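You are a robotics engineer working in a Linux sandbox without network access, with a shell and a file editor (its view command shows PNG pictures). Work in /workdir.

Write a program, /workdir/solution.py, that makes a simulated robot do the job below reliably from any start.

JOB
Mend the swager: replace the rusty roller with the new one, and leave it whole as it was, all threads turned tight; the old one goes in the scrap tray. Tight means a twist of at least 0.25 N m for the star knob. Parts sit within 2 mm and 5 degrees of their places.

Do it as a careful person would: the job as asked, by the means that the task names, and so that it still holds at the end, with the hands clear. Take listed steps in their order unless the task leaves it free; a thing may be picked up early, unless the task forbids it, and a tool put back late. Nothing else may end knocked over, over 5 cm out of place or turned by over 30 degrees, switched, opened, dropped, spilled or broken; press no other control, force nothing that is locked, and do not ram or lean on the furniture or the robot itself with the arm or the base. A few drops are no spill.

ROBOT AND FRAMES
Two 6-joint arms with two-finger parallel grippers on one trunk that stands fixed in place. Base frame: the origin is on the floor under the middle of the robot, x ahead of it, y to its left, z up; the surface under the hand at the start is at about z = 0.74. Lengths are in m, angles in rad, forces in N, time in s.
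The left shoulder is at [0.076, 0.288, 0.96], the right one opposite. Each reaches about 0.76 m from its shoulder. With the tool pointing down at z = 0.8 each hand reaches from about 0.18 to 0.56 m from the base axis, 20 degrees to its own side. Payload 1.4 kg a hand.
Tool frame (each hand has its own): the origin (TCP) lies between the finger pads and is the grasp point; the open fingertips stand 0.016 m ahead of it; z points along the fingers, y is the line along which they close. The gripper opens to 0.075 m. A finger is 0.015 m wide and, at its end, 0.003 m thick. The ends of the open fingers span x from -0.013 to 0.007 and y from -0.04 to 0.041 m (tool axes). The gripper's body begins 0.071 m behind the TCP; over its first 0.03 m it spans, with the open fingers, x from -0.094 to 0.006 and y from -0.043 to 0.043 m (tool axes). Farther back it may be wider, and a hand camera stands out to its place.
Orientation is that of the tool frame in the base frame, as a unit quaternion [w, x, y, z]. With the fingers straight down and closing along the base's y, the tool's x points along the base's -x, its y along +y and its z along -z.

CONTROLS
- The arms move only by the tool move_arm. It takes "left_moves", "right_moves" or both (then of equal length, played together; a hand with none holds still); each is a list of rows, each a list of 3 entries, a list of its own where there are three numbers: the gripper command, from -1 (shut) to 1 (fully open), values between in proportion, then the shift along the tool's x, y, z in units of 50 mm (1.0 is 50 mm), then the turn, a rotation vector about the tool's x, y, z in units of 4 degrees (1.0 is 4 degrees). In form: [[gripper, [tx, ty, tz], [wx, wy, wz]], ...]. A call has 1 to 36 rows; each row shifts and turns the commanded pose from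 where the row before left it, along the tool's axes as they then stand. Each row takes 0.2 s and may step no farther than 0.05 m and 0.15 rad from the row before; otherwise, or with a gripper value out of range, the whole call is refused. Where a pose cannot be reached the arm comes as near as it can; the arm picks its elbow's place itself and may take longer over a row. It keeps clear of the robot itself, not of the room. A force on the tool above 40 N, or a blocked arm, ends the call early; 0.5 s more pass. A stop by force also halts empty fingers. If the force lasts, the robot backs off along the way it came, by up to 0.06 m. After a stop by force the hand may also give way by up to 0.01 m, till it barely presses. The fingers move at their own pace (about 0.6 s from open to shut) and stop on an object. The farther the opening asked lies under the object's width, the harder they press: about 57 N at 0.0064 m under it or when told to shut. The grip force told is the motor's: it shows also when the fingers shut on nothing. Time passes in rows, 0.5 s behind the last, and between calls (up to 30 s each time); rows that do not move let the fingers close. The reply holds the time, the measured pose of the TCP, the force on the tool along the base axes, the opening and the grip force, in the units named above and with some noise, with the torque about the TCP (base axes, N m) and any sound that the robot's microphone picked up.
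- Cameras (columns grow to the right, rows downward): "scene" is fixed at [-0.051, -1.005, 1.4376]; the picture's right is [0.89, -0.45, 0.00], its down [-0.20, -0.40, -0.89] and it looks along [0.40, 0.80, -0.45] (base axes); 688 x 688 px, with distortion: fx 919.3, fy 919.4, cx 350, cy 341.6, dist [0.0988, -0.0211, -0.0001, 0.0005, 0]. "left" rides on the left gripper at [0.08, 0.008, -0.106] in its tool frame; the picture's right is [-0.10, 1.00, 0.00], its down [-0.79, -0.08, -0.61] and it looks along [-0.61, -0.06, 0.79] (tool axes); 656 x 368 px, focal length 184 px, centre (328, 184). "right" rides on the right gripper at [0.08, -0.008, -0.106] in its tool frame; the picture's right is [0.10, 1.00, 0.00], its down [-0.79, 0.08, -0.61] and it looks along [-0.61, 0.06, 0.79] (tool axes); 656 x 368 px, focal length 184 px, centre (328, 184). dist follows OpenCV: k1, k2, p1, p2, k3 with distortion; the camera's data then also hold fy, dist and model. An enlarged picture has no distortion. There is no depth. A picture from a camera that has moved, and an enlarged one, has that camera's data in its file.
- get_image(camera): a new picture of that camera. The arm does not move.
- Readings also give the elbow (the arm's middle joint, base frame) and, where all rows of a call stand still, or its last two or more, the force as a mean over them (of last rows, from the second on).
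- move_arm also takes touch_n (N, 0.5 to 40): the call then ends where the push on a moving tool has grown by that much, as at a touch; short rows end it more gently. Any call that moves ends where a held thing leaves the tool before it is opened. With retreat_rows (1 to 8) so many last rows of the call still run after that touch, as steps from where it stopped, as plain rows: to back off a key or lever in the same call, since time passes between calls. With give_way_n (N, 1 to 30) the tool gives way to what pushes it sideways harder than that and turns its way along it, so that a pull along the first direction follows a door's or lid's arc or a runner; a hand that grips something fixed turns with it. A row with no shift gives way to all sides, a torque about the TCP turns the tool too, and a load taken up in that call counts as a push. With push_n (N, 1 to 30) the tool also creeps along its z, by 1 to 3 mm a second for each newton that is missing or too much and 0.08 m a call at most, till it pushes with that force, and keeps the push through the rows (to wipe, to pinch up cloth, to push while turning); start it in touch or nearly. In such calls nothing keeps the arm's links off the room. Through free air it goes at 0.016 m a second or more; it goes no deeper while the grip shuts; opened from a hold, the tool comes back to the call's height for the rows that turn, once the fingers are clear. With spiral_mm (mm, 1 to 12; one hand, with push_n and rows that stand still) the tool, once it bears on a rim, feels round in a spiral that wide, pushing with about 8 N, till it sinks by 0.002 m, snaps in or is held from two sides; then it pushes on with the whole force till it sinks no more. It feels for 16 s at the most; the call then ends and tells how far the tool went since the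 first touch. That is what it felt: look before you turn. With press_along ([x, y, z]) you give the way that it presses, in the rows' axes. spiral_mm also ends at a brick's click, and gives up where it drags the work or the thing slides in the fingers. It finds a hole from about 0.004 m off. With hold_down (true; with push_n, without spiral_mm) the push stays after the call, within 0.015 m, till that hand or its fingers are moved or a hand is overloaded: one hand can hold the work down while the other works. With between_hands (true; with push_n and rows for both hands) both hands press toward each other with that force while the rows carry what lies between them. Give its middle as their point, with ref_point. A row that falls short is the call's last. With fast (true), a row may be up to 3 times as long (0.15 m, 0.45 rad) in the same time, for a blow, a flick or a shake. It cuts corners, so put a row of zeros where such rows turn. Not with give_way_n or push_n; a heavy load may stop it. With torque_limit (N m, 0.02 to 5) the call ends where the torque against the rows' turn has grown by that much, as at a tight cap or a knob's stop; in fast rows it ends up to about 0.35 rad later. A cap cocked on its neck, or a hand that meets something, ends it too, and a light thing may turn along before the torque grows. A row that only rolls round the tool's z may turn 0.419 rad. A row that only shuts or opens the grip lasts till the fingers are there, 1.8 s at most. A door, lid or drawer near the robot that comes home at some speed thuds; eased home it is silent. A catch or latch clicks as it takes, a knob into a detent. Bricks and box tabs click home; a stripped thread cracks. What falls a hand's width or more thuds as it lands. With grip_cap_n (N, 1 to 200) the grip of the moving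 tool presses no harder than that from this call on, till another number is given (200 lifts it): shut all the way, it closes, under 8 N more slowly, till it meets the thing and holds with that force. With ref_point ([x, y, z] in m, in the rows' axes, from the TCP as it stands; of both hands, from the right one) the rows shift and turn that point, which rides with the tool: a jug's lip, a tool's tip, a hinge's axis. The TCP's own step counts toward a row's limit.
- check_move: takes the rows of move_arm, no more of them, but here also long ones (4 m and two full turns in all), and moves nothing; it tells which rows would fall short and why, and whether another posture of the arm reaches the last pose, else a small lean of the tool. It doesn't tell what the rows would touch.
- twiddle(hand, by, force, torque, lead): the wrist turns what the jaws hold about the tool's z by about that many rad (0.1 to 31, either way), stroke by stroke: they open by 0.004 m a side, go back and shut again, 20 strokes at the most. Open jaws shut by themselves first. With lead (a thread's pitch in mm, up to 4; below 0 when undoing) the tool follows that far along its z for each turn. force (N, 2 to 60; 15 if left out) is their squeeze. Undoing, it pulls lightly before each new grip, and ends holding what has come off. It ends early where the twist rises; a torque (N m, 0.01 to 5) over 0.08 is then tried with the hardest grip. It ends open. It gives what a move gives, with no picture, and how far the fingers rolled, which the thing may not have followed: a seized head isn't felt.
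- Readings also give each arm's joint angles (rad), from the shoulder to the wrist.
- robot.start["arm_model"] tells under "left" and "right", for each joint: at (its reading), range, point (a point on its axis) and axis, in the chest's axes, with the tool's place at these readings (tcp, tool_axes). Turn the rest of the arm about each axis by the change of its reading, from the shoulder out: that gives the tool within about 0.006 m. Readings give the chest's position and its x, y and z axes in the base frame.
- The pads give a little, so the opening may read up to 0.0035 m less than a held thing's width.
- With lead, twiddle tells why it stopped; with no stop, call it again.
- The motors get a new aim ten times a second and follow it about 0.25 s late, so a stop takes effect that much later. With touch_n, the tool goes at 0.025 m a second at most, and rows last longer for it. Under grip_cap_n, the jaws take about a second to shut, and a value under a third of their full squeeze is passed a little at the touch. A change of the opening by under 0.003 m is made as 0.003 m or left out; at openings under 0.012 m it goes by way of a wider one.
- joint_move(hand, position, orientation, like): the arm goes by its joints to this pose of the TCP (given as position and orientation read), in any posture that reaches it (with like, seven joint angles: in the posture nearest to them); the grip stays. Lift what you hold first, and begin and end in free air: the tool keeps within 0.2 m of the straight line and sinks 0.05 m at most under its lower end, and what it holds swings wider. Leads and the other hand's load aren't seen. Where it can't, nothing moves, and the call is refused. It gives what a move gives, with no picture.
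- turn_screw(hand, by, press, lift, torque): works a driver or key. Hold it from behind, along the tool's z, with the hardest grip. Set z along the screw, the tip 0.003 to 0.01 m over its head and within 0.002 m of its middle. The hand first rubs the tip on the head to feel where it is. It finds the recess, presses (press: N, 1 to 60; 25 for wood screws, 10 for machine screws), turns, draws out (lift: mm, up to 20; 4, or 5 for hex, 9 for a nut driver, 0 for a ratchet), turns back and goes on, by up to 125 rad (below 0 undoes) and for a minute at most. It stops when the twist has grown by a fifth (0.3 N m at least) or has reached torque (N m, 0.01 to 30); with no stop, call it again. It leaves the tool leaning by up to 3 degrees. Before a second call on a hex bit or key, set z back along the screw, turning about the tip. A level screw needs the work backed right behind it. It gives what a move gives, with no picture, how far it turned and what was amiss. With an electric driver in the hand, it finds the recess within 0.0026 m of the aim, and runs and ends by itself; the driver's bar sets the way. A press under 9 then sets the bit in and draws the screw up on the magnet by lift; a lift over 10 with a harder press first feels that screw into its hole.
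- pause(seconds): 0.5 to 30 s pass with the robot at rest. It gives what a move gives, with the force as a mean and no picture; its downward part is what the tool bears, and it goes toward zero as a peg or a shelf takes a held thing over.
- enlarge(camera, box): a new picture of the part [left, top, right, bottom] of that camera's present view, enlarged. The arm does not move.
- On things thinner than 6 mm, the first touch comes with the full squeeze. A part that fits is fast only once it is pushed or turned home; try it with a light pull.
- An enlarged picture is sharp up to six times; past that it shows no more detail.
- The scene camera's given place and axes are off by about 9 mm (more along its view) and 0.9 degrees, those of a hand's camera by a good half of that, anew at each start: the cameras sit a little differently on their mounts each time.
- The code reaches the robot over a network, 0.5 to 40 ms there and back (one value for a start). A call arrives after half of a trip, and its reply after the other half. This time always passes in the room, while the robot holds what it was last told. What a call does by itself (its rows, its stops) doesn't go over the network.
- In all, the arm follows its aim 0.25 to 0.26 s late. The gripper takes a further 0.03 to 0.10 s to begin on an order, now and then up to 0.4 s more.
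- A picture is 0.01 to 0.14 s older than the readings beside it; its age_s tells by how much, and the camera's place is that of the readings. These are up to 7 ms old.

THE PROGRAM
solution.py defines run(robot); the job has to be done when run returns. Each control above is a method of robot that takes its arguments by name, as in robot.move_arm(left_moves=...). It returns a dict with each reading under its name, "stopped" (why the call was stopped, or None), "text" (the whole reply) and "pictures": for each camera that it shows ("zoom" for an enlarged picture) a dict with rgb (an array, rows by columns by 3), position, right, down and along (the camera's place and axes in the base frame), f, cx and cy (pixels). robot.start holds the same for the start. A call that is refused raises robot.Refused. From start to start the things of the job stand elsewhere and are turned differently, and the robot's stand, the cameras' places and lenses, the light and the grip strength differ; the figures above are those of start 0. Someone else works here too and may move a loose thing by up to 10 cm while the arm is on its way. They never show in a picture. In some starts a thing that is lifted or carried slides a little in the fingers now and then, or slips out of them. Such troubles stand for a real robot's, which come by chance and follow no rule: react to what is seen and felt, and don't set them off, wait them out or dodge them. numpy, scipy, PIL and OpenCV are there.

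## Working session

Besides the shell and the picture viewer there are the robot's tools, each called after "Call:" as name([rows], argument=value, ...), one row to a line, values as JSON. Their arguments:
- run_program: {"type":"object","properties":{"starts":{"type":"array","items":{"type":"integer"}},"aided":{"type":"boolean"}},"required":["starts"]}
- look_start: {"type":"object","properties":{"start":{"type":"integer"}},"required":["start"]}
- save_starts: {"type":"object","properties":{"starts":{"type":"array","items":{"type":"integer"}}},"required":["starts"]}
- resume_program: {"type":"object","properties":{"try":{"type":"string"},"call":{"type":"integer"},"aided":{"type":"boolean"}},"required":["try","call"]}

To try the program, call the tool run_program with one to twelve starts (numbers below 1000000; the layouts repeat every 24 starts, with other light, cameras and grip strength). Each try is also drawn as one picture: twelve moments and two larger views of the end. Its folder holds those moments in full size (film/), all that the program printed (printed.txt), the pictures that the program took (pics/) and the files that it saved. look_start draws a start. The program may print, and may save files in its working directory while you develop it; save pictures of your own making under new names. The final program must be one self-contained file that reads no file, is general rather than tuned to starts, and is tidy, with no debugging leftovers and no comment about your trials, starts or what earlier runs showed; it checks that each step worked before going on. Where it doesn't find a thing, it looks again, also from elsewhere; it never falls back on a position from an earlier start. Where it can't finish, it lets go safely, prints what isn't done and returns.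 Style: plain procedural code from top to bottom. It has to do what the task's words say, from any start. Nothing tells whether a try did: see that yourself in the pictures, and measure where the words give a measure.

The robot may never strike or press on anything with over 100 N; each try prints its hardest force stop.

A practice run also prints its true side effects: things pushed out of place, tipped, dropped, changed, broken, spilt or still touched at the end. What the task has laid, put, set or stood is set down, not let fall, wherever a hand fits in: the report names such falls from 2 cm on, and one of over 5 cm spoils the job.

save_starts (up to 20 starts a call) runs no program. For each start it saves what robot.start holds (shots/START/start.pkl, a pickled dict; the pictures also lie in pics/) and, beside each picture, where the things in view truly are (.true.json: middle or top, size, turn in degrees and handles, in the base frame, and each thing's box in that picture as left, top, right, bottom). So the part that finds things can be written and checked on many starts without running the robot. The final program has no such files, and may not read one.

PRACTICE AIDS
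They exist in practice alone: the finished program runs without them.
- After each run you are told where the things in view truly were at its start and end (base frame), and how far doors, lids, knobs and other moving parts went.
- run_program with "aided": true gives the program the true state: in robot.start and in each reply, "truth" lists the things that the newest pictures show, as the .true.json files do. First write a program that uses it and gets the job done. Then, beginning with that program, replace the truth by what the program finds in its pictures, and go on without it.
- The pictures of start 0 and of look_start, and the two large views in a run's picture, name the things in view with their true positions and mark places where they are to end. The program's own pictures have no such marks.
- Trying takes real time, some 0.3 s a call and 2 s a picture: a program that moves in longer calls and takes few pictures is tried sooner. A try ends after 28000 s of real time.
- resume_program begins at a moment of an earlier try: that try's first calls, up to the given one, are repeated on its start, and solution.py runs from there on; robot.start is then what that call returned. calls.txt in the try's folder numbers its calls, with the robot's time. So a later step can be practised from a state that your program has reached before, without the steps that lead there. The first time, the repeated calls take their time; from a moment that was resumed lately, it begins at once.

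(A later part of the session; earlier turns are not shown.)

```bash
cd /workdir; cat src/10_head.py src/20_shapes.py src/30_arm.py
```

```text
"""Mend the swager: strip it down to the rusty roller, swap the roller, build it up again.

The hand cameras measure everything by fitting the outlines of known shapes to their pictures.
All places are kept in the swager's frame: origin on the bench under the middle post, x away
from the robot, y to the left, z up. Poses are 4 x 4 matrices; lengths are in metres, except
in the descriptions of shapes, which are in millimetres.
"""
import cv2
import numpy as np
from scipy.spatial import ConvexHull

BENCH_HEIGHT = 0.74
JOINTS = [0, 1, 3, 4, 5, 6]
FULL_OPENING = 0.075
FINGERTIP = np.array([-0.001, 0.0, 0.016])

arms = {}
things = {}


class Trouble(Exception):
    """A step that did not work."""


# ---------------------------------------------------------------- poses

def turn(vector):
    return cv2.Rodrigues(np.array(vector, float))[0]


def pose(place=(0, 0, 0), axes=np.eye(3)):
    result = np.eye(4)
    result[:3, :3], result[:3, 3] = axes, place
    return result


def twist(six):
    return pose(six[:3], turn(six[3:]))


def yawed(place, yaw):
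    return pose(place, turn([0, 0, yaw]))


def inverse(a):
    return pose(-a[:3, :3].T @ a[:3, 3], a[:3, :3].T)


def apply(a, points):
    return np.asarray(points) @ a[:3, :3].T + a[:3, 3]


def gap(a, b):
    """The shift and the rotation vector that lead from pose a to pose b."""
    return np.r_[b[:3, 3] - a[:3, 3], cv2.Rodrigues(b[:3, :3] @ a[:3, :3].T)[0].ravel()]


def moved(a, six):
    return pose(a[:3, 3] + six[:3], turn(six[3:]) @ a[:3, :3])


def raised(a, height):
    return pose(a[:3, 3] + [0, 0, height], a[:3, :3])


def heading(vector):
    return np.arctan2(vector[1], vector[0])


def wrapped(angle, period=2 * np.pi):
    return (angle + period / 2) % period - period / 2


def squared_up(axes):
    u, _, v = np.linalg.svd(axes)
    return u @ v


# ---------------------------------------------------------------- shapes

# Ranges of log(red / green), log(green / blue) and brightness, all relative to the bare bench.
COLOURS = {
    "bench": [(-0.07, 0.06), (-0.08, 0.06), (0.45, 1.5)],
    "steel": [(-0.15, 0.15), (-0.2, 0.2), (0.5, 9.0)],
    "white": [(-0.04, 0.14), (-0.04, 0.18), (0.55, 9.0)],
    "black": [(-0.3, 0.25), (-0.3, 0.3), (0.0, 0.45)],
    "blue": [(-0.9, -0.1), (-0.8, -0.14), (0.24, 9.0)],
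    "yellow": [(-0.05, 0.45), (0.4, 4.0), (0.25, 9.0)],
    "orange": [(0.4, 1.1), (0.35, 4.0), (0.2, 9.0)],
    "rust": [(0.18, 0.6), (0.05, 0.45), (0.2, 9.0)],
    "red": [(0.55, 3.0), (-0.25, 0.4), (0.25, 9.0)],
}
HUES = list(COLOURS)
RANGES = np.array(list(COLOURS.values()), np.float32)


def solid(corners, colour):
    """The convex hull of some corners, with what is needed to draw its outline."""
    corners = np.array(corners, float) / 1000
    hull = ConvexHull(corners)
    face, k = np.divmod(np.arange(hull.simplices.size), 3)
    other = hull.neighbors[face, k]
    bend = (hull.equations[face, :3] * hull.equations[other, :3]).sum(1)
    keep = (face < other) & (bend < 0.99999)
    face, k, other = face[keep], k[keep], other[keep]
    middle = corners.mean(0)
    return {"corners": corners, "colour": HUES.index(colour), "middle": middle,
            "radius": np.linalg.norm(corners - middle, axis=1).max(),
            "edges": np.c_[hull.simplices[face, (k + 1) % 3], hull.simplices[face, (k + 2) % 3]],
            "sides": hull.equations[np.c_[face, other]],
            "planes": np.unique(hull.equations.round(7), axis=0)}


def lathe(profile, y=0):
    angles = np.arange(48) * np.pi / 24
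    return [(r * np.cos(a), y + r * np.sin(a), z) for r, z in profile for a in angles]


def drum(radius, low, high, bevel=0.0, y=0):
    return lathe([(radius - bevel, low), (radius, low + bevel),
                  (radius, high - bevel), (radius - bevel, high)], y)


def mirrored(corners):
    return [(i * x, j * y, z) for x, y, z in corners for i in (1, -1) for j in (1, -1)]


def box(xs, ys, zs):
    return [(x, y, z) for x in xs for y in ys for z in zs]


def roller_shape(colour):
    return [solid(drum(25.95, 0, 24, 1.0), colour), solid(drum(13.5, -0.05, 24.05), "steel")]


def knob_shape():
    lobes = np.array(mirrored([(x, y - bevel, z) for z, bevel in ((14.5, 0), (25.5, 0), (28.5, 2.7))
                               for x, y in ((0.3, 23.8), (2.5, 23.4), (9.7, 16.8))]))
    return [solid(lobes @ turn([0, 0, np.pi / 2 + k * np.pi / 3]).T, "red") for k in range(3)] + [
        solid(drum(11.8, 0, 14.5), "steel")]


def finger_shape(sign):
    tip = box((3.5, -6.6), (0, 1.8), [16]) + box([6.3], (0, 1.8), [12.8])
    knee = box([6.3], (0, 6.3), [-13.4]) + box([-18], (0, 5), [4])
    root = [(6.3, 2.5, -42), (6.6, 17.8, -42), (-58.5, 2.5, -42), (-58.5, 12, -42)]
    heel = box((6.5, -70), (3, 20), [-53])
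    return [solid(np.array(corners) * [1, sign, 1], "black")
            for corners in (tip + knee, knee + root, root + heel)]


def base_shape():
    plate = mirrored([(55.7, 40.3, 9.5), (29.7, 111.8, 9.5), (55.7, 40.3, 28.6), (29.7, 111.8, 28.6),
                      (54.5, 40.1, 8.3), (28.8, 110.6, 8.3), (54.5, 40.1, 29.8), (28.8, 110.6, 29.8)])
    shape = [solid(plate, "blue"), solid(box((-56.8, -50), (-32, 32), (12, 27.3)), "white"),
             solid(mirrored([(29, 137, 0), (29, 137, 6)]), "steel"),
             solid(drum(8, 30, 96), "steel"), solid(drum(4, 90, 122), "steel")]
    return shape + [solid(lathe([(6, 30), (6, 107), (3.8, 112)], y), "steel") for y in (78, -78)]


SHAPES = {
    "base": base_shape(),
    "black roller": roller_shape("black"),
    "rusty roller": roller_shape("rust"),
    "new roller": roller_shape("yellow"),
    "disc": [solid(drum(50.4, 0.5, 25.5), "white"), solid(drum(55.9, 25.4, 28.6), "white"),
             solid(drum(18, 28, 43), "white")],
    "spacer": [solid(drum(15.8, 0, 14), "black")],
    "collar": [solid(drum(11.85, 0, 33), "orange")],
    "far collar": [solid(drum(11.85, 0, 33), "orange")],
    "bar": [solid(mirrored([(95.95, 15.9, 0.2), (95.95, 15.9, 9.9)]), "yellow")],
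    "knob": knob_shape(),
    "tray": [solid(mirrored([(x, y, z) for x, y in ((85, 58), (82, 67), (73, 70)) for z in (0, 25)]), "red")],
    "finger+": finger_shape(1),
    "finger-": finger_shape(-1),
    "palm": [solid(box((10, -94), (-55, 55), (-53, -75)), "black")],
}
GRIPPER = ("finger+", "finger-", "palm")

# ---------------------------------------------------------------- the arms

# An arm's errors: the pose of the robot's base (6), joint offsets (6), each joint's give under
# the hand's weight (6), and a remainder (6) that holds only near the posture last seen.
ERROR_SPREAD = np.array([0.05, 0.05, 0.004, 0.002, 0.002, 0.05] + [0.035] * 6
                        + [0.001, 0.04, 0.04, 0.1, 0.1, 0.001] + [0.001] * 3 + [0.003] * 3)


def camera_pose(picture):
    return pose(picture["position"], squared_up(np.c_[picture["right"], picture["down"], picture["along"]]))


def read_pose(reply, side):
    w, *v = reply[side + "_orientation"]
    axes = turn(np.array(v) / np.linalg.norm(v) * 2 * np.arctan2(np.linalg.norm(v), w))
    return pose(reply[side + "_position"], axes)


def new_arm(robot, side):
    model, chest = robot.start["arm_model"][side], np.array(robot.start["chest position"])
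    axes = np.array(model["axis"])[JOINTS]
    mount = inverse(read_pose(robot.start, side)) @ camera_pose(robot.start["pictures"][side])
    arm = {"robot": robot, "side": side, "sign": 1 if side == "left" else -1,
           "zero": np.array(model["at"])[JOINTS], "range": np.array(model["range"])[JOINTS],
           "points": np.array(model["point"])[JOINTS] + chest,
           "axes": axes / np.linalg.norm(axes, axis=1)[:, None],
           "tool": pose(model["tcp"] + chest, squared_up(np.array(model["tool_axes"]).T)),
           "lens": robot.start["pictures"][side], "given mount": mount, "mount": mount,
           "errors": np.zeros(24), "doubt": np.diag(ERROR_SPREAD ** 2), "seen at": None,
           "opening": FULL_OPENING, "held": None, "grasp": None}
    arm["errors"][2] = -BENCH_HEIGHT
    take_readings(arm, robot.start)
    return arm


def chain(arm, joints):
    """The tool's pose in the robot's frame at these joint angles, and its Jacobian."""
    rotation, shift, points, axes = np.eye(3), np.zeros(3), [], []
    for point, axis, angle in zip(arm["points"], arm["axes"], joints - arm["zero"]):
        points.append(rotation @ point + shift)
        axes.append(rotation @ axis)
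        rotation = rotation @ turn(axis * angle)
        shift = points[-1] - rotation @ point
    tool = pose(shift, rotation) @ arm["tool"]
    return tool, np.hstack([np.cross(axes, tool[:3, 3] - points), axes]).T


def weight_levers(arm, joints):
    tool, jacobian = chain(arm, joints)
    return jacobian[2] + np.cross(jacobian[3:].T, tool[:3, :3] @ [-0.04, 0, -0.1])[:, 2]


def true_chain(arm, joints):
    """The tool's true pose in the swager's frame at these joint readings, and its Jacobian."""
    errors, base = arm["errors"], twist(arm["errors"][:6])
    tool, jacobian = chain(arm, joints + errors[6:12] + errors[12:18] * weight_levers(arm, joints))
    return moved(base @ tool, errors[18:]), np.kron(np.eye(2), base[:3, :3]) @ jacobian


def joints_for(arm, target, seed, model=true_chain):
    """The joint readings at which the tool has this pose; None if there are none."""
    joints = np.array(seed, float)
    for _ in range(20):
        tool, jacobian = model(arm, joints)
        miss = gap(tool, target)
        if np.abs(miss).max() < 2e-5:
            return joints
        step = np.linalg.solve(jacobian.T @ jacobian + 1e-6 * np.eye(6), jacobian.T @ miss)
        joints = np.clip(joints + step / max(1, np.abs(step).max() / 0.4), *arm["range"].T)
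    return None


def take_readings(arm, reply):
    side = arm["side"]
    joints = np.array(reply[side + "_joint angles"])[JOINTS]
    finer = joints_for(arm, read_pose(reply, side), joints, chain)
    arm["joints"] = joints if finer is None else finer
    arm["width"] = reply[side + "_width"]
    arm["force"] = np.array(reply[side + "_ft_force"])
    arm["torque"] = np.array(reply[side + "_ft_torque"])


def tool_pose(arm):
    return true_chain(arm, arm["joints"])[0]


def learn_errors(arm, tool, weight):
    """Kalman update of the arm's errors from a measured tool pose with this information matrix."""
    joints = arm["joints"]
    if arm["seen at"] is not None:
        kept = np.exp(-0.01 - np.linalg.norm(joints - arm["seen at"]) / 0.6)
        fade = np.r_[np.ones(18), np.full(6, kept)]
        arm["errors"] = arm["errors"] * fade
        arm["doubt"] = arm["doubt"] * np.outer(fade, fade) + np.diag((1 - fade ** 2) * ERROR_SPREAD ** 2)
    before, firmness = arm["errors"].copy(), np.linalg.inv(arm["doubt"])
    for _ in range(4):
        expected, jacobian = true_chain(arm, joints)
        by_base = np.eye(6)
        by_base[:3, 3:] = np.cross(np.eye(3), expected[:3, 3] - arm["errors"][:3]).T
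        slope = np.hstack([by_base, jacobian, jacobian * weight_levers(arm, joints), np.eye(6)])
        total = firmness + slope.T @ weight @ slope
        pull = slope.T @ weight @ gap(expected, tool) + firmness @ (before - arm["errors"])
        arm["errors"] = arm["errors"] + np.linalg.solve(total, pull)
    arm["doubt"], arm["seen at"] = np.linalg.inv(total), joints


def hand_pose(tip, yaw, tilt):
    """The tool's pose with the fingertips at tip, leaning forward by tilt along the heading yaw."""
    axes = turn([0, 0, yaw]) @ turn([0, -tilt, 0]) @ np.diag([-1.0, 1.0, -1.0])
    return pose(tip - axes @ FINGERTIP, axes)


def hand_angles(tool):
    """The fingertips' place, the yaw and the tilt of a tool pose."""
    return apply(tool, FINGERTIP), heading(tool[:3, 1]) - np.pi / 2, np.arctan2(-tool[2, 0], -tool[2, 2])


def bearing(arm, place):
    """The heading from the arm's shoulder to a place."""
    return heading(place - apply(twist(arm["errors"][:6]), arm["points"][0]))


def still(arm, count=1):
    return [[2 * arm["opening"] / FULL_OPENING - 1, [0, 0, 0], [0, 0, 0]]] * count


def send(arm, rows, **options):
    """Plays rows; returns why they were stopped, if they were."""
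    for first in range(0, len(rows), 36):
        reply = arm["robot"].move_arm(**{arm["side"] + "_moves": rows[first:first + 36]}, **options)
        take_readings(arm, reply)
        if reply["stopped"]:
            return reply["stopped"]
    return None


def rows_along(arm, path, start=None):
    """One row for each true pose of a path that sets out from the start pose or the present one."""
    joints = arm["joints"] if start is None else joints_for(arm, start, arm["joints"])
    rows = []
    for target in path:
        following = None if joints is None else joints_for(arm, target, joints)
        if following is None:
            raise Trouble("a pose is out of reach")
        step = gap(np.eye(4), inverse(chain(arm, joints)[0]) @ chain(arm, following)[0])
        rows.append([still(arm)[0][0], (step[:3] / 0.05).tolist(), (step[3:] / np.radians(4)).tolist()])
        joints = following
    return rows


def line(start, end, stride=0.025):
    """Evenly spaced poses that take the fingertips along a straight line."""
    tip = pose(FINGERTIP)
    change = gap(start @ tip, end @ tip)
    count = int(max(np.linalg.norm(change[:3]) / stride, np.linalg.norm(change[3:]) / 0.11)) + 1
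    return [moved(start @ tip, change * (k + 1) / count) @ inverse(tip) for k in range(count)]


def go(arm, target, stride=0.025, **options):
    return send(arm, rows_along(arm, line(tool_pose(arm), target, stride)) + still(arm), **options)


def settle(arm, target, tolerance=0.0006, tries=6):
    """Corrects the soft joints' lag in free air until the tool stands at the target."""
    for attempt in range(tries):
        miss = gap(tool_pose(arm) @ pose(FINGERTIP), target @ pose(FINGERTIP))
        if np.linalg.norm(miss[:3]) < tolerance and np.linalg.norm(miss[3:]) < 12 * tolerance:
            return None
        stopped = go(arm, moved(tool_pose(arm), gap(tool_pose(arm), target) * (1.0 if attempt < 2 else 0.7)))
        if stopped:
            return stopped
    return None


def set_fingers(arm, opening, **options):
    arm["opening"] = float(np.clip(opening, 0, FULL_OPENING))
    return send(arm, still(arm, 2), **options)
```

```bash
cd /workdir; cat src/40_vision.py src/50_survey.py dev/x1.py dev/debug.py
```

```text
# ---------------------------------------------------------------- seeing

def project(view, points):
    return points[..., :2] / points[..., 2:] * view["f"] + view["centre"]


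def rays(view, pixels):
    return np.c_[(pixels - view["centre"]) / view["f"], np.ones(len(pixels))]


def solids_in(view):
    return [(name, piece, place) for name, place in view["poses"].items() for piece in SHAPES[name]]


def cast(solids, directions):
    """For each ray from the camera: the depth and the index (or -1) of the first solid it meets."""
    depth, first = np.full(len(directions), np.inf), np.full(len(directions), -1)
    lengths = (directions ** 2).sum(1)
    for index, (_, piece, place) in enumerate(solids):
        middle = apply(place, piece["middle"])
        near = np.nonzero(middle @ middle - (directions @ middle) ** 2 / lengths < piece["radius"] ** 2)[0]
        normals = piece["planes"][:, :3] @ place[:3, :3].T
        slant = directions[near] @ normals.T + 1e-12
        crossing = (normals @ place[:3, 3] - piece["planes"][:, 3]) / slant
        enter = np.where(slant < 0, crossing, -np.inf).max(1)
        hit = (enter < np.where(slant > 0, crossing, np.inf).min(1)) & (enter > 0) & (enter < depth[near])
        depth[near[hit]], first[near[hit]] = enter[hit], index
    return depth, first


def sketch(view, step):
    """A coarse drawing of the expected view: its pixels, and the name and colour seen at each."""
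    height, width = view["rgb"].shape[:2]
    pixels = np.dstack(np.meshgrid(np.arange(step // 2, width, step), np.arange(step // 2, height, step)))
    solids = solids_in(view)
    first = cast(solids, rays(view, pixels.reshape(-1, 2)))[1].reshape(pixels.shape[:2])
    return (pixels, np.array([name for name, _, _ in solids] + [""])[first],
            np.array([piece["colour"] for _, piece, _ in solids] + [0])[first])


def on_level(view, pixels, height):
    """Where the rays through these pixels meet a level plane."""
    directions = rays(view, pixels) @ view["eye"][:3, :3].T
    reach = (height - view["eye"][2, 3]) / np.minimum(directions[:, 2], -1e-3)
    return view["eye"][:3, 3] + directions * reach[:, None]


def likeness(features, colour):
    """How well pixels fit a colour, from 0 to 1."""
    inside = np.minimum(features - RANGES[colour, :, 0], RANGES[colour, :, 1] - features)
    return np.clip(inside / 0.1 + 0.5, 0, 1).min(-1)


def balance(view):
    """Expresses the picture's colours relative to the bare bench in it."""
    smooth = cv2.GaussianBlur(view["rgb"].astype(np.float32), (0, 0), 0.8)
    pixels, names, _ = sketch(view, 8)
    samples = smooth[pixels[..., 1], pixels[..., 0]].reshape(-1, 3)
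    grey = (np.ptp(samples, axis=1) < 0.25 * samples.max(1)) & (samples.max(1) > 30)
    near = np.linalg.norm(on_level(view, pixels.reshape(-1, 2), 0) - view["eye"][:3, 3], axis=1) < 0.45
    bench = grey & near & (names.ravel() == "")
    view["smooth"] = smooth / np.median(samples[bench if bench.sum() > 40 else grey], axis=0)
    red, green, blue = cv2.split(view["smooth"] + np.float32(0.04))
    view["features"] = np.dstack([np.log(red / green), np.log(green / blue),
                                  np.maximum(red, np.maximum(green, blue))])


def expect(view, arm):
    """Fills in where the camera should see each thing."""
    tool = inverse(arm["mount"])
    view["eye"] = tool_pose(arm) @ arm["mount"]
    view["poses"] = {name: inverse(view["eye"]) @ place for name, place in things.items()}
    view["poses"].update({"finger+": tool @ pose([0, arm["width"] / 2, 0]), "palm": tool,
                          "finger-": tool @ pose([0, -arm["width"] / 2, 0])})
    if arm["held"]:
        view["poses"][arm["held"]] = tool @ arm["grasp"]


def photograph(arm, points=None, margin=12):
    """A picture from the hand's camera, enlarged to take in the given points."""
    lens = arm["lens"]
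    size = np.array(lens["rgb"].shape[1::-1])
    if points is None:
        picture = arm["robot"].get_image(camera=arm["side"])["pictures"][arm["side"]]
    else:
        ahead = apply(inverse(tool_pose(arm) @ arm["mount"]), points)
        ahead[:, 2] = np.maximum(ahead[:, 2], 0.02)
        pixels = project({"f": lens["f"], "centre": [lens["cx"], lens["cy"]]}, ahead)
        low, high = np.clip(pixels.min(0) - margin, 0, size), np.clip(pixels.max(0) + margin, 0, size)
        span = size * np.clip(((high - low) / size).max(), 0.2, 0.99)
        corner = np.clip((low + high - span) / 2, 0, size - span)
        frame = [int(value) for value in np.r_[corner, corner + span]]
        picture = arm["robot"].enlarge(camera=arm["side"], box=frame)["pictures"]["zoom"]
    view = {"rgb": picture["rgb"], "f": picture["f"], "centre": np.array([picture["cx"], picture["cy"]]) - 0.5}
    expect(view, arm)
    balance(view)
    return view


def outline(view, names):
    """Points along the visible outlines of these things, with outward normals and colours."""
    solids, size, found = solids_in(view), np.array(view["rgb"].shape[1::-1]), [np.zeros((0, 6))]
    for index, (name, piece, place) in enumerate(solids):
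        if name not in names or HUES[piece["colour"]] == "steel":
            continue
        facing = piece["sides"] @ inverse(place)[:, 3] > 0
        ends = apply(place, piece["corners"])[piece["edges"][facing[:, 0] != facing[:, 1]]]
        ends = ends[(ends[:, :, 2] > 0.02).all(1)]
        lengths = np.linalg.norm(project(view, ends[:, 1]) - project(view, ends[:, 0]), axis=1)
        along = np.arange(2, lengths.sum(), 4.0)
        edge = np.searchsorted(np.cumsum(lengths), along)
        share = ((np.cumsum(lengths)[edge] - along) / lengths[edge])[:, None]
        first, second = ends[edge, 0], ends[edge, 1]
        share = share * second[:, 2:] / (share * second[:, 2:] + (1 - share) * first[:, 2:])
        across = np.cross(first, second)
        across *= -np.sign(across @ apply(place, piece["middle"]))[:, None]
        normals = across[:, :2] / np.linalg.norm(across[:, :2], axis=1)[:, None]
        found.append(np.c_[share * first + (1 - share) * second, normals, np.full(len(edge), index)])
    found = np.vstack(found)
    pixels = project(view, found[:, :3])
    found = found[((pixels > 4) & (pixels < size - 5)).all(1)]
    pixels, normals, index = project(view, found[:, :3]), found[:, 3:5], found[:, 5].astype(int)
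    colours = np.array([piece["colour"] for _, piece, _ in solids] + [0])
    inner = cast(solids, rays(view, pixels - 0.4 * normals))[1]
    depth, outer = cast(solids, rays(view, pixels + 2.0 * normals))
    seen = (inner == index) & (depth > found[:, 2] - 0.004) & (colours[inner] != colours[outer])
    return {"points": found[seen, :3], "pixels": pixels[seen], "normals": normals[seen],
            "names": np.array([name for name, _, _ in solids])[index[seen]],
            "inner": colours[inner[seen]], "outer": colours[outer[seen]]}


def find_edges(view, marks, reach):
    """For each outline point: the offset along its normal to the likeliest edge, and a rating."""
    offsets = np.arange(-reach - 4, reach + 5)
    spots = (marks["pixels"][:, None] + offsets[:, None] * marks["normals"][:, None]).astype(np.float32)
    profile = cv2.remap(view["smooth"], spots, None, cv2.INTER_CUBIC, borderMode=cv2.BORDER_REPLICATE)
    features = cv2.remap(view["features"], spots, None, cv2.INTER_NEAREST, borderMode=cv2.BORDER_REPLICATE)
    inner, outer = (likeness(features, marks[side][:, None]) for side in ("inner", "outer"))
    slope = np.linalg.norm(profile[:, 5:-2] - profile[:, 3:-4], axis=2)
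    slope = np.c_[np.linalg.norm(profile[:, 4] - profile[:, 2], axis=1), slope]
    before, here, after = slope[:, :-2], slope[:, 1:-1], slope[:, 2:]
    within = (inner[:, 1:-7] + inner[:, 2:-6]) / 2
    beyond = (inner[:, 6:-2] + inner[:, 7:-1]) / 2
    backdrop = (outer[:, 6:-2] + outer[:, 7:-1]) / 2
    change = within - beyond * (1 - 0.7 * backdrop)
    rating = ((here >= before) & (here > after)) * np.clip(change, 0, 1) * (0.5 + 0.5 * backdrop)
    rating = rating * here / (here + 0.12)
    best = (rating * np.exp(-(offsets[4:-4] / reach) ** 2)).argmax(1)
    before, here, after, rating = (values[np.arange(len(best)), best] for values in (before, here, after, rating))
    fraction = 0.5 * (before - after) / np.minimum(before - 2 * here + after, -1e-6)
    return offsets[4 + best] + np.clip(fraction, -0.5, 0.5), rating


def fit(view, groups, reaches=(10, 6, 4, 3, 2)):
    """Moves things in the view until their outlines lie on the picture's edges.

    Each group is (names, spread): its things move together, in the axes of the first of them,
    by about the spread (three shifts and three turns). Returns, for each name, the share of its
    outline that was found and that outline's length in points; and the information gained on
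    the first group's pose.
    """
    names = {name for members, _ in groups for name in members}
    prior = 1 / np.concatenate([spread for _, spread in groups]) ** 2
    total = np.zeros(len(prior))
    for reach in reaches:
        marks = outline(view, names)
        if len(marks["points"]) < 8:
            return {name: (0.0, 0) for name in names}, np.zeros((6, 6))
        offsets, rating = find_edges(view, marks, reach)
        points, normals = marks["points"], marks["normals"]
        push = view["f"] / points[:, 2:] * np.c_[normals, -(normals * points[:, :2]).sum(1) / points[:, 2]]
        slope = []
        for members, _ in groups:
            frame = view["poses"][members[0]]
            both = np.c_[push @ frame[:3, :3], np.cross(points - frame[:3, 3], push) @ frame[:3, :3]]
            slope.append(both * np.isin(marks["names"], members)[:, None])
        slope, step = np.hstack(slope), np.zeros(len(prior))
        for width in (0.6, 0.4, 0.25, 0.25, 0.25):
            weight = rating / (1 + ((offsets - slope @ step) / (width * reach)) ** 2)
            firmness = slope.T @ (slope * weight[:, None]) + np.diag(prior)
            step = np.linalg.solve(firmness, slope.T @ (weight * offsets) - prior * total)
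        total += step
        for (members, _), six in zip(groups, step.reshape(-1, 6)):
            frame = view["poses"][members[0]]
            change = frame @ twist(six) @ inverse(frame)
            view["poses"].update({name: change @ view["poses"][name] for name in members})
    found = (rating > 0.1) & (np.abs(offsets - slope @ step) < 1.3)
    counts = {name: int((marks["names"] == name).sum()) for name in names}
    shares = {name: (found[marks["names"] == name].sum() / max(counts[name], 1), counts[name]) for name in names}
    return shares, np.linalg.inv(np.linalg.inv(firmness)[:6, :6]) - np.diag(prior[:6])


def slide_onto(view, names, span):
    """Shifts these things across the view, by up to span pixels, to where their colours are."""
    step = 6
    pixels, seen, colours = sketch(view, step)
    features, border, match = view["features"][pixels[..., 1], pixels[..., 0]], span // step + 1, 0
    for colour in np.unique(colours[np.isin(seen, names)]):
        if HUES[colour] not in ("steel", "white"):
            picture = np.pad(likeness(features, colour) - 0.3, border).astype(np.float32)
            wanted = np.isin(seen, names) & (colours == colour)
            match = match + cv2.matchTemplate(picture, wanted.astype(np.float32), cv2.TM_CCORR)
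    if np.ndim(match):
        shift = (np.array(np.unravel_index(match.argmax(), match.shape))[::-1] - border) * step
        depth = np.mean([apply(view["poses"][name], SHAPES[name][0]["middle"])[2] for name in names])
        change = pose(np.r_[shift * depth / view["f"], 0])
        view["poses"].update({name: change @ view["poses"][name] for name in names})


def overall(shares):
    return sum(share * count for share, count in shares.values()) / max(sum(n for _, n in shares.values()), 1)


def spread(across, up, tip, spin):
    """A spread for fit, from millimetres and degrees."""
    return np.r_[np.array([across, across, up]) / 1000, np.radians([tip, tip, spin])] + 1e-6


def corners_of(name, place):
    return apply(place, np.vstack([piece["corners"] for piece in SHAPES[name]]))


def patches(view, colour, smallest, unexplained=None):
    """The pixels of each patch of a colour, the largest first."""
    mask = likeness(view["features"], HUES.index(colour)) > 0.5
    if unexplained is not None:
        mask &= unexplained
    mask = cv2.morphologyEx(mask.astype(np.uint8), cv2.MORPH_OPEN, np.ones((2, 2), np.uint8))
    _, labels, stats, _ = cv2.connectedComponentsWithStats(cv2.dilate(mask, np.ones((5, 5), np.uint8)))
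    found = [np.argwhere((labels == k) & (mask > 0))[:, ::-1]
             for k in 1 + np.argsort(-stats[1:, cv2.CC_STAT_AREA])[:8]]
    return [pixels for pixels in found if len(pixels) >= smallest]


def long_axis(points):
    return heading(np.linalg.eigh(np.cov(points[:, :2].T))[1][:, 1])


# ---------------------------------------------------------------- getting the bearings

POST_SPACING = 0.078
mounted = {}


def seats(side):
    """Where the swager's parts sit when the rusty roller is on this side (+1 or -1)."""
    y = side * POST_SPACING
    return {"black roller": pose([0, -y, 0.040]), "far collar": pose([0, -y, 0.064]),
            "rusty roller": pose([0, y, 0.040]), "collar": pose([0, y, 0.064]),
            "disc": pose([0, 0, 0.040]), "spacer": pose([0, 0, 0.083]),
            "bar": yawed([0, 0, 0.0978], np.pi / 2), "knob": pose([0, 0, 0.1078])}


def robot_pose(arm, x, y, z, yaw, tilt):
    """A hand pose given in the robot's frame, mirrored for the right arm."""
    return twist(arm["errors"][:6]) @ hand_pose(np.array([x, arm["sign"] * y, z]), arm["sign"] * yaw, tilt)


def calibrate_camera(arm):
    """Finds the camera's place on the hand from its view of the fingers."""
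    for x, y in ((0.27, 0.30), (0.28, 0.38), (0.27, 0.22)):
        go(arm, robot_pose(arm, x, y, 0.92, 0.1, -0.1), 0.04)
        view = photograph(arm, apply(tool_pose(arm), [[0, -0.06, -0.02], [0, 0.06, -0.02], [0, 0, 0.03]]), 20)
        slide_onto(view, GRIPPER[:2], 70)
        tips = [((name,), np.array([1e-6, 2e-4, 1e-6, 1e-6, 1e-6, 1e-6])) for name in GRIPPER[:2]]
        view["poses"]["palm"] = view["poses"]["finger+"] @ pose([0, -arm["width"] / 2, 0])
        shares, _ = fit(view, [(GRIPPER[::-1], spread(8, 8, 0.25, 0.25))] + tips, (24, 16, 10, 6, 4, 3, 2))
        if min(shares[name][0] for name in GRIPPER[:2]) > 0.55:
            arm["mount"] = inverse(view["poses"]["palm"])
            return
    raise Trouble("the %s camera does not see its fingers" % arm["side"])


def sight_swager(arm, view, rough=False):
    """Measures the hand's true pose against the swager and corrects the arm's errors."""
    fixed = ["base"] + [name for name in mounted if name != "knob"]
    groups = [(fixed, spread(30, 30, 6, 6) if rough else spread(4, 4, 1.5, 1.5))]
    groups += [([name], spread(0.25, 0.1, 0.05, 0.2)) for name in fixed[1:]]
    if rough:
        slide_onto(view, ["base"] + list(mounted), 60)
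    shares, firmness = fit(view, groups, (20, 14, 10, 6, 4, 3, 2) if rough else (10, 6, 4, 3, 2))
    if overall(shares) < 0.55 or sum(count for _, count in shares.values()) < 40:
        expect(view, arm)
        return not rough and sight_swager(arm, view, True)
    tool = inverse(view["poses"]["base"]) @ inverse(arm["mount"])
    lever = -np.eye(6)
    lever[:3, 3:] = np.cross(np.eye(3), tool[:3, 3]).T
    blur = np.diag(spread(0.15, 0.15, 0.05, 0.05) ** 2)
    weight = 0.3 * lever.T @ firmness @ lever
    learn_errors(arm, tool, np.linalg.solve(np.eye(6) + weight @ blur, weight))
    expect(view, arm)
    return True


def swager_corners():
    return np.array(mirrored([(0.056, 0.04, 0.01), (0.03, 0.112, 0.01), (0.016, 0.096, 0.11), (0.02, 0.02, 0.135)]))


def find_swager(arm):
    """Finds the swager by its blue base and yellow bar, and ties the arm to the swager's frame."""
    for y, yaw in ((0.14, -0.35), (0.05, -0.6), (0.25, 0.0)):
        go(arm, robot_pose(arm, 0.29, y, 1.0, yaw, 0.3), 0.04)
        known = dict(things)
        things.clear()
        view = photograph(arm)
        things.update(known)
        blue = [on_level(view, pixels, 0.025).mean(0) for pixels in patches(view, "blue", 150)]
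        for pixels in patches(view, "yellow", 150):
            bar = on_level(view, pixels, 0.105)
            yaw = wrapped(long_axis(bar) - np.pi / 2, np.pi)
            along = bar[:, :2] @ [-np.sin(yaw), np.cos(yaw)]
            middle = np.median(bar, axis=0) + np.array([-np.sin(yaw), np.cos(yaw), 0]) * (
                np.percentile(along, [1, 99]).mean() - np.median(along))
            if np.ptp(along) < 0.13 or not any(np.linalg.norm((middle - b)[:2]) < 0.09 for b in blue):
                continue
            before = arm["errors"].copy()
            arm["errors"][:6] = gap(np.eye(4), inverse(yawed(middle * [1, 1, 0], yaw)) @ twist(before[:6]))
            if sight_swager(arm, photograph(arm, swager_corners(), 25), True):
                return
            arm["errors"] = before
        
    raise Trouble("the swager was not found")


def run(robot):
    for side in ("left","right"): arms[side]=new_arm(robot,side)
    mounted.update(seats(1)); things.update(mounted,base=np.eye(4))
    for arm in arms.values():
        t=tool_pose(arm); go(arm,raised(t,0.27-t[2,3]))
        calibrate_camera(arm); log('mount',mmdeg(gap(arm['given mount'],arm['mount'])))
    for side in ('right','left'):
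        arm=arms[side]
        find_swager(arm); log('base',mmdeg(arm['errors'][:6]))
        b=bearing(arm,np.zeros(3))
        for tip,dy,tilt in [([-.03,0,.19],0,.35),([0,0,.155],.9,.4),([0,0,.155],-.9,.4),([0,.07,.13],0,.45),([-.08,.1,.1],0,.2),([-.1,.1,.05],0.3,.45),([0,0,.16],0,.3)]:
            T=hand_pose(np.array(tip)*[1,arm['sign'],1],b+dy*arm['sign'],tilt)
            try:
                go(arm,raised(T,.17-tip[2])); go(arm,T); settle(arm,T); log('settled',mmdeg(gap(tool_pose(arm),T)))
                sight_swager(arm,photograph(arm,swager_corners()))
                go(arm,raised(T,.17-tip[2]))
            except Trouble as e: log(e)
        log(mmdeg(arm['errors'][:6]),np.degrees(arm['errors'][6:12]),arm['errors'][12:18])
        go(arm,robot_pose(arm,.27,.40,1.0,0,.1),.04)

# ======== development only
import pickle, time, traceback
np.set_printoptions(precision=2, suppress=True, linewidth=200)
DBG = dict(n=0, truth={}, S=None, clock=0, sight=[], views=[])
def mmdeg(six): return np.r_[six[:3]*1000, np.degrees(six[3:])].round(2)
class Spy:
    def __init__(s, r): s.r=r; s.start=r.start; s.Refused=r.Refused; s.note(r.start)
    def note(s, rep):
        for t in rep.get('truth', []):
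            if 'centre' in t:
                n=t['name']
                if n=='bronze collar' and DBG['S'] is not None and abs(t['centre'][1]-DBG['S'][1]+.078)<.004 and abs(t['centre'][0]-DBG['S'][0])<.004: continue
                DBG['truth'][n]=t
                if n=='black roller' and DBG['S'] is None: DBG['S']=np.array(t['centre'])+[0,.078,-.052]
    def __getattr__(s, k):
        f=getattr(s.r,k)
        def g(**kw):
            rep=f(**kw); DBG['n']+=1; s.note(rep); DBG['clock']=rep.get('clock',DBG['clock']); DBG['last']=rep
            extra=[l for l in rep['text'].split('\n') if not l.startswith(('left','right','chest','clock')) and 'times; it has' not in l]
            if rep['stopped'] or (extra and k not in ('get_image','enlarge')): log('  !',k,{a:b for a,b in kw.items() if 'moves' not in a},rep['stopped'],extra)
            return rep
        return g
def log(*a): print(f"[{DBG['n']} {DBG['clock']:.0f}s]",*a)
TN={'knob':'star knob','bar':'bridge bar','disc':'beading disc','spacer':'ring spacer','collar':'bronze collar','tray':'scrap tray'}
def truth(name):
    t=DBG['truth'].get(TN.get(name,name))
    return None if t is None or DBG['S'] is None else ((np.array(t['centre'])-DBG['S'])*1000).round(1).tolist()+[t['yaw'],t['tilt']]
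_fit=fit
def fit(view, groups, *a, **k):
    p0={n:p.copy() for n,p in view['poses'].items()}
    res=_fit(view, groups, *a, **k); n0=groups[0][0][0]
    if DBG.get('verbose',1): log('   fit',n0,mmdeg(gap(np.eye(4),inverse(p0[n0])@view['poses'][n0])),'f%.0f'%view['f'],' '.join(f"{n.replace(' ','_')}:{s:.2f}/{c}" for n,(s,c) in res[0].items() if c))
    DBG['views'].append(dict(n=DBG['n'],rgb=view['rgb'],f=view['f'],centre=view['centre'],eye=view['eye'],before=p0,poses=dict(view['poses']),groups=groups,truth={n:truth(n) for n in SHAPES}))
    return res
_learn=learn_errors
def learn_errors(arm, tool, weight):
    e=gap(tool_pose(arm),tool); _learn(arm,tool,weight)
    DBG['sight'].append(dict(side=arm['side'],joints=arm['joints'].copy(),tool=tool,weight=weight,held=arm['held'],n=DBG['n']))
    if DBG.get('verbose',1): log('   sight',arm['side'],'innov',mmdeg(e),'left',mmdeg(gap(tool_pose(arm),tool)))
_run=run
def run(robot):
    t=time.time()
    try: _run(Spy(robot))
    except Exception: traceback.print_exc(file=__import__('sys').stdout)
    imgs={}
    for v in DBG['views']: imgs[v['n']]=v.pop('rgb')
    pickle.dump(dict(views=DBG['views'],sight=DBG['sight'],S=DBG['S'],things=things,mounted=mounted,arms={h:{k:v for k,v in a.items() if k not in('robot','lens')} for h,a in arms.items()}),open('dbg.pkl','wb'))
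    log('real time',round(time.time()-t))
```

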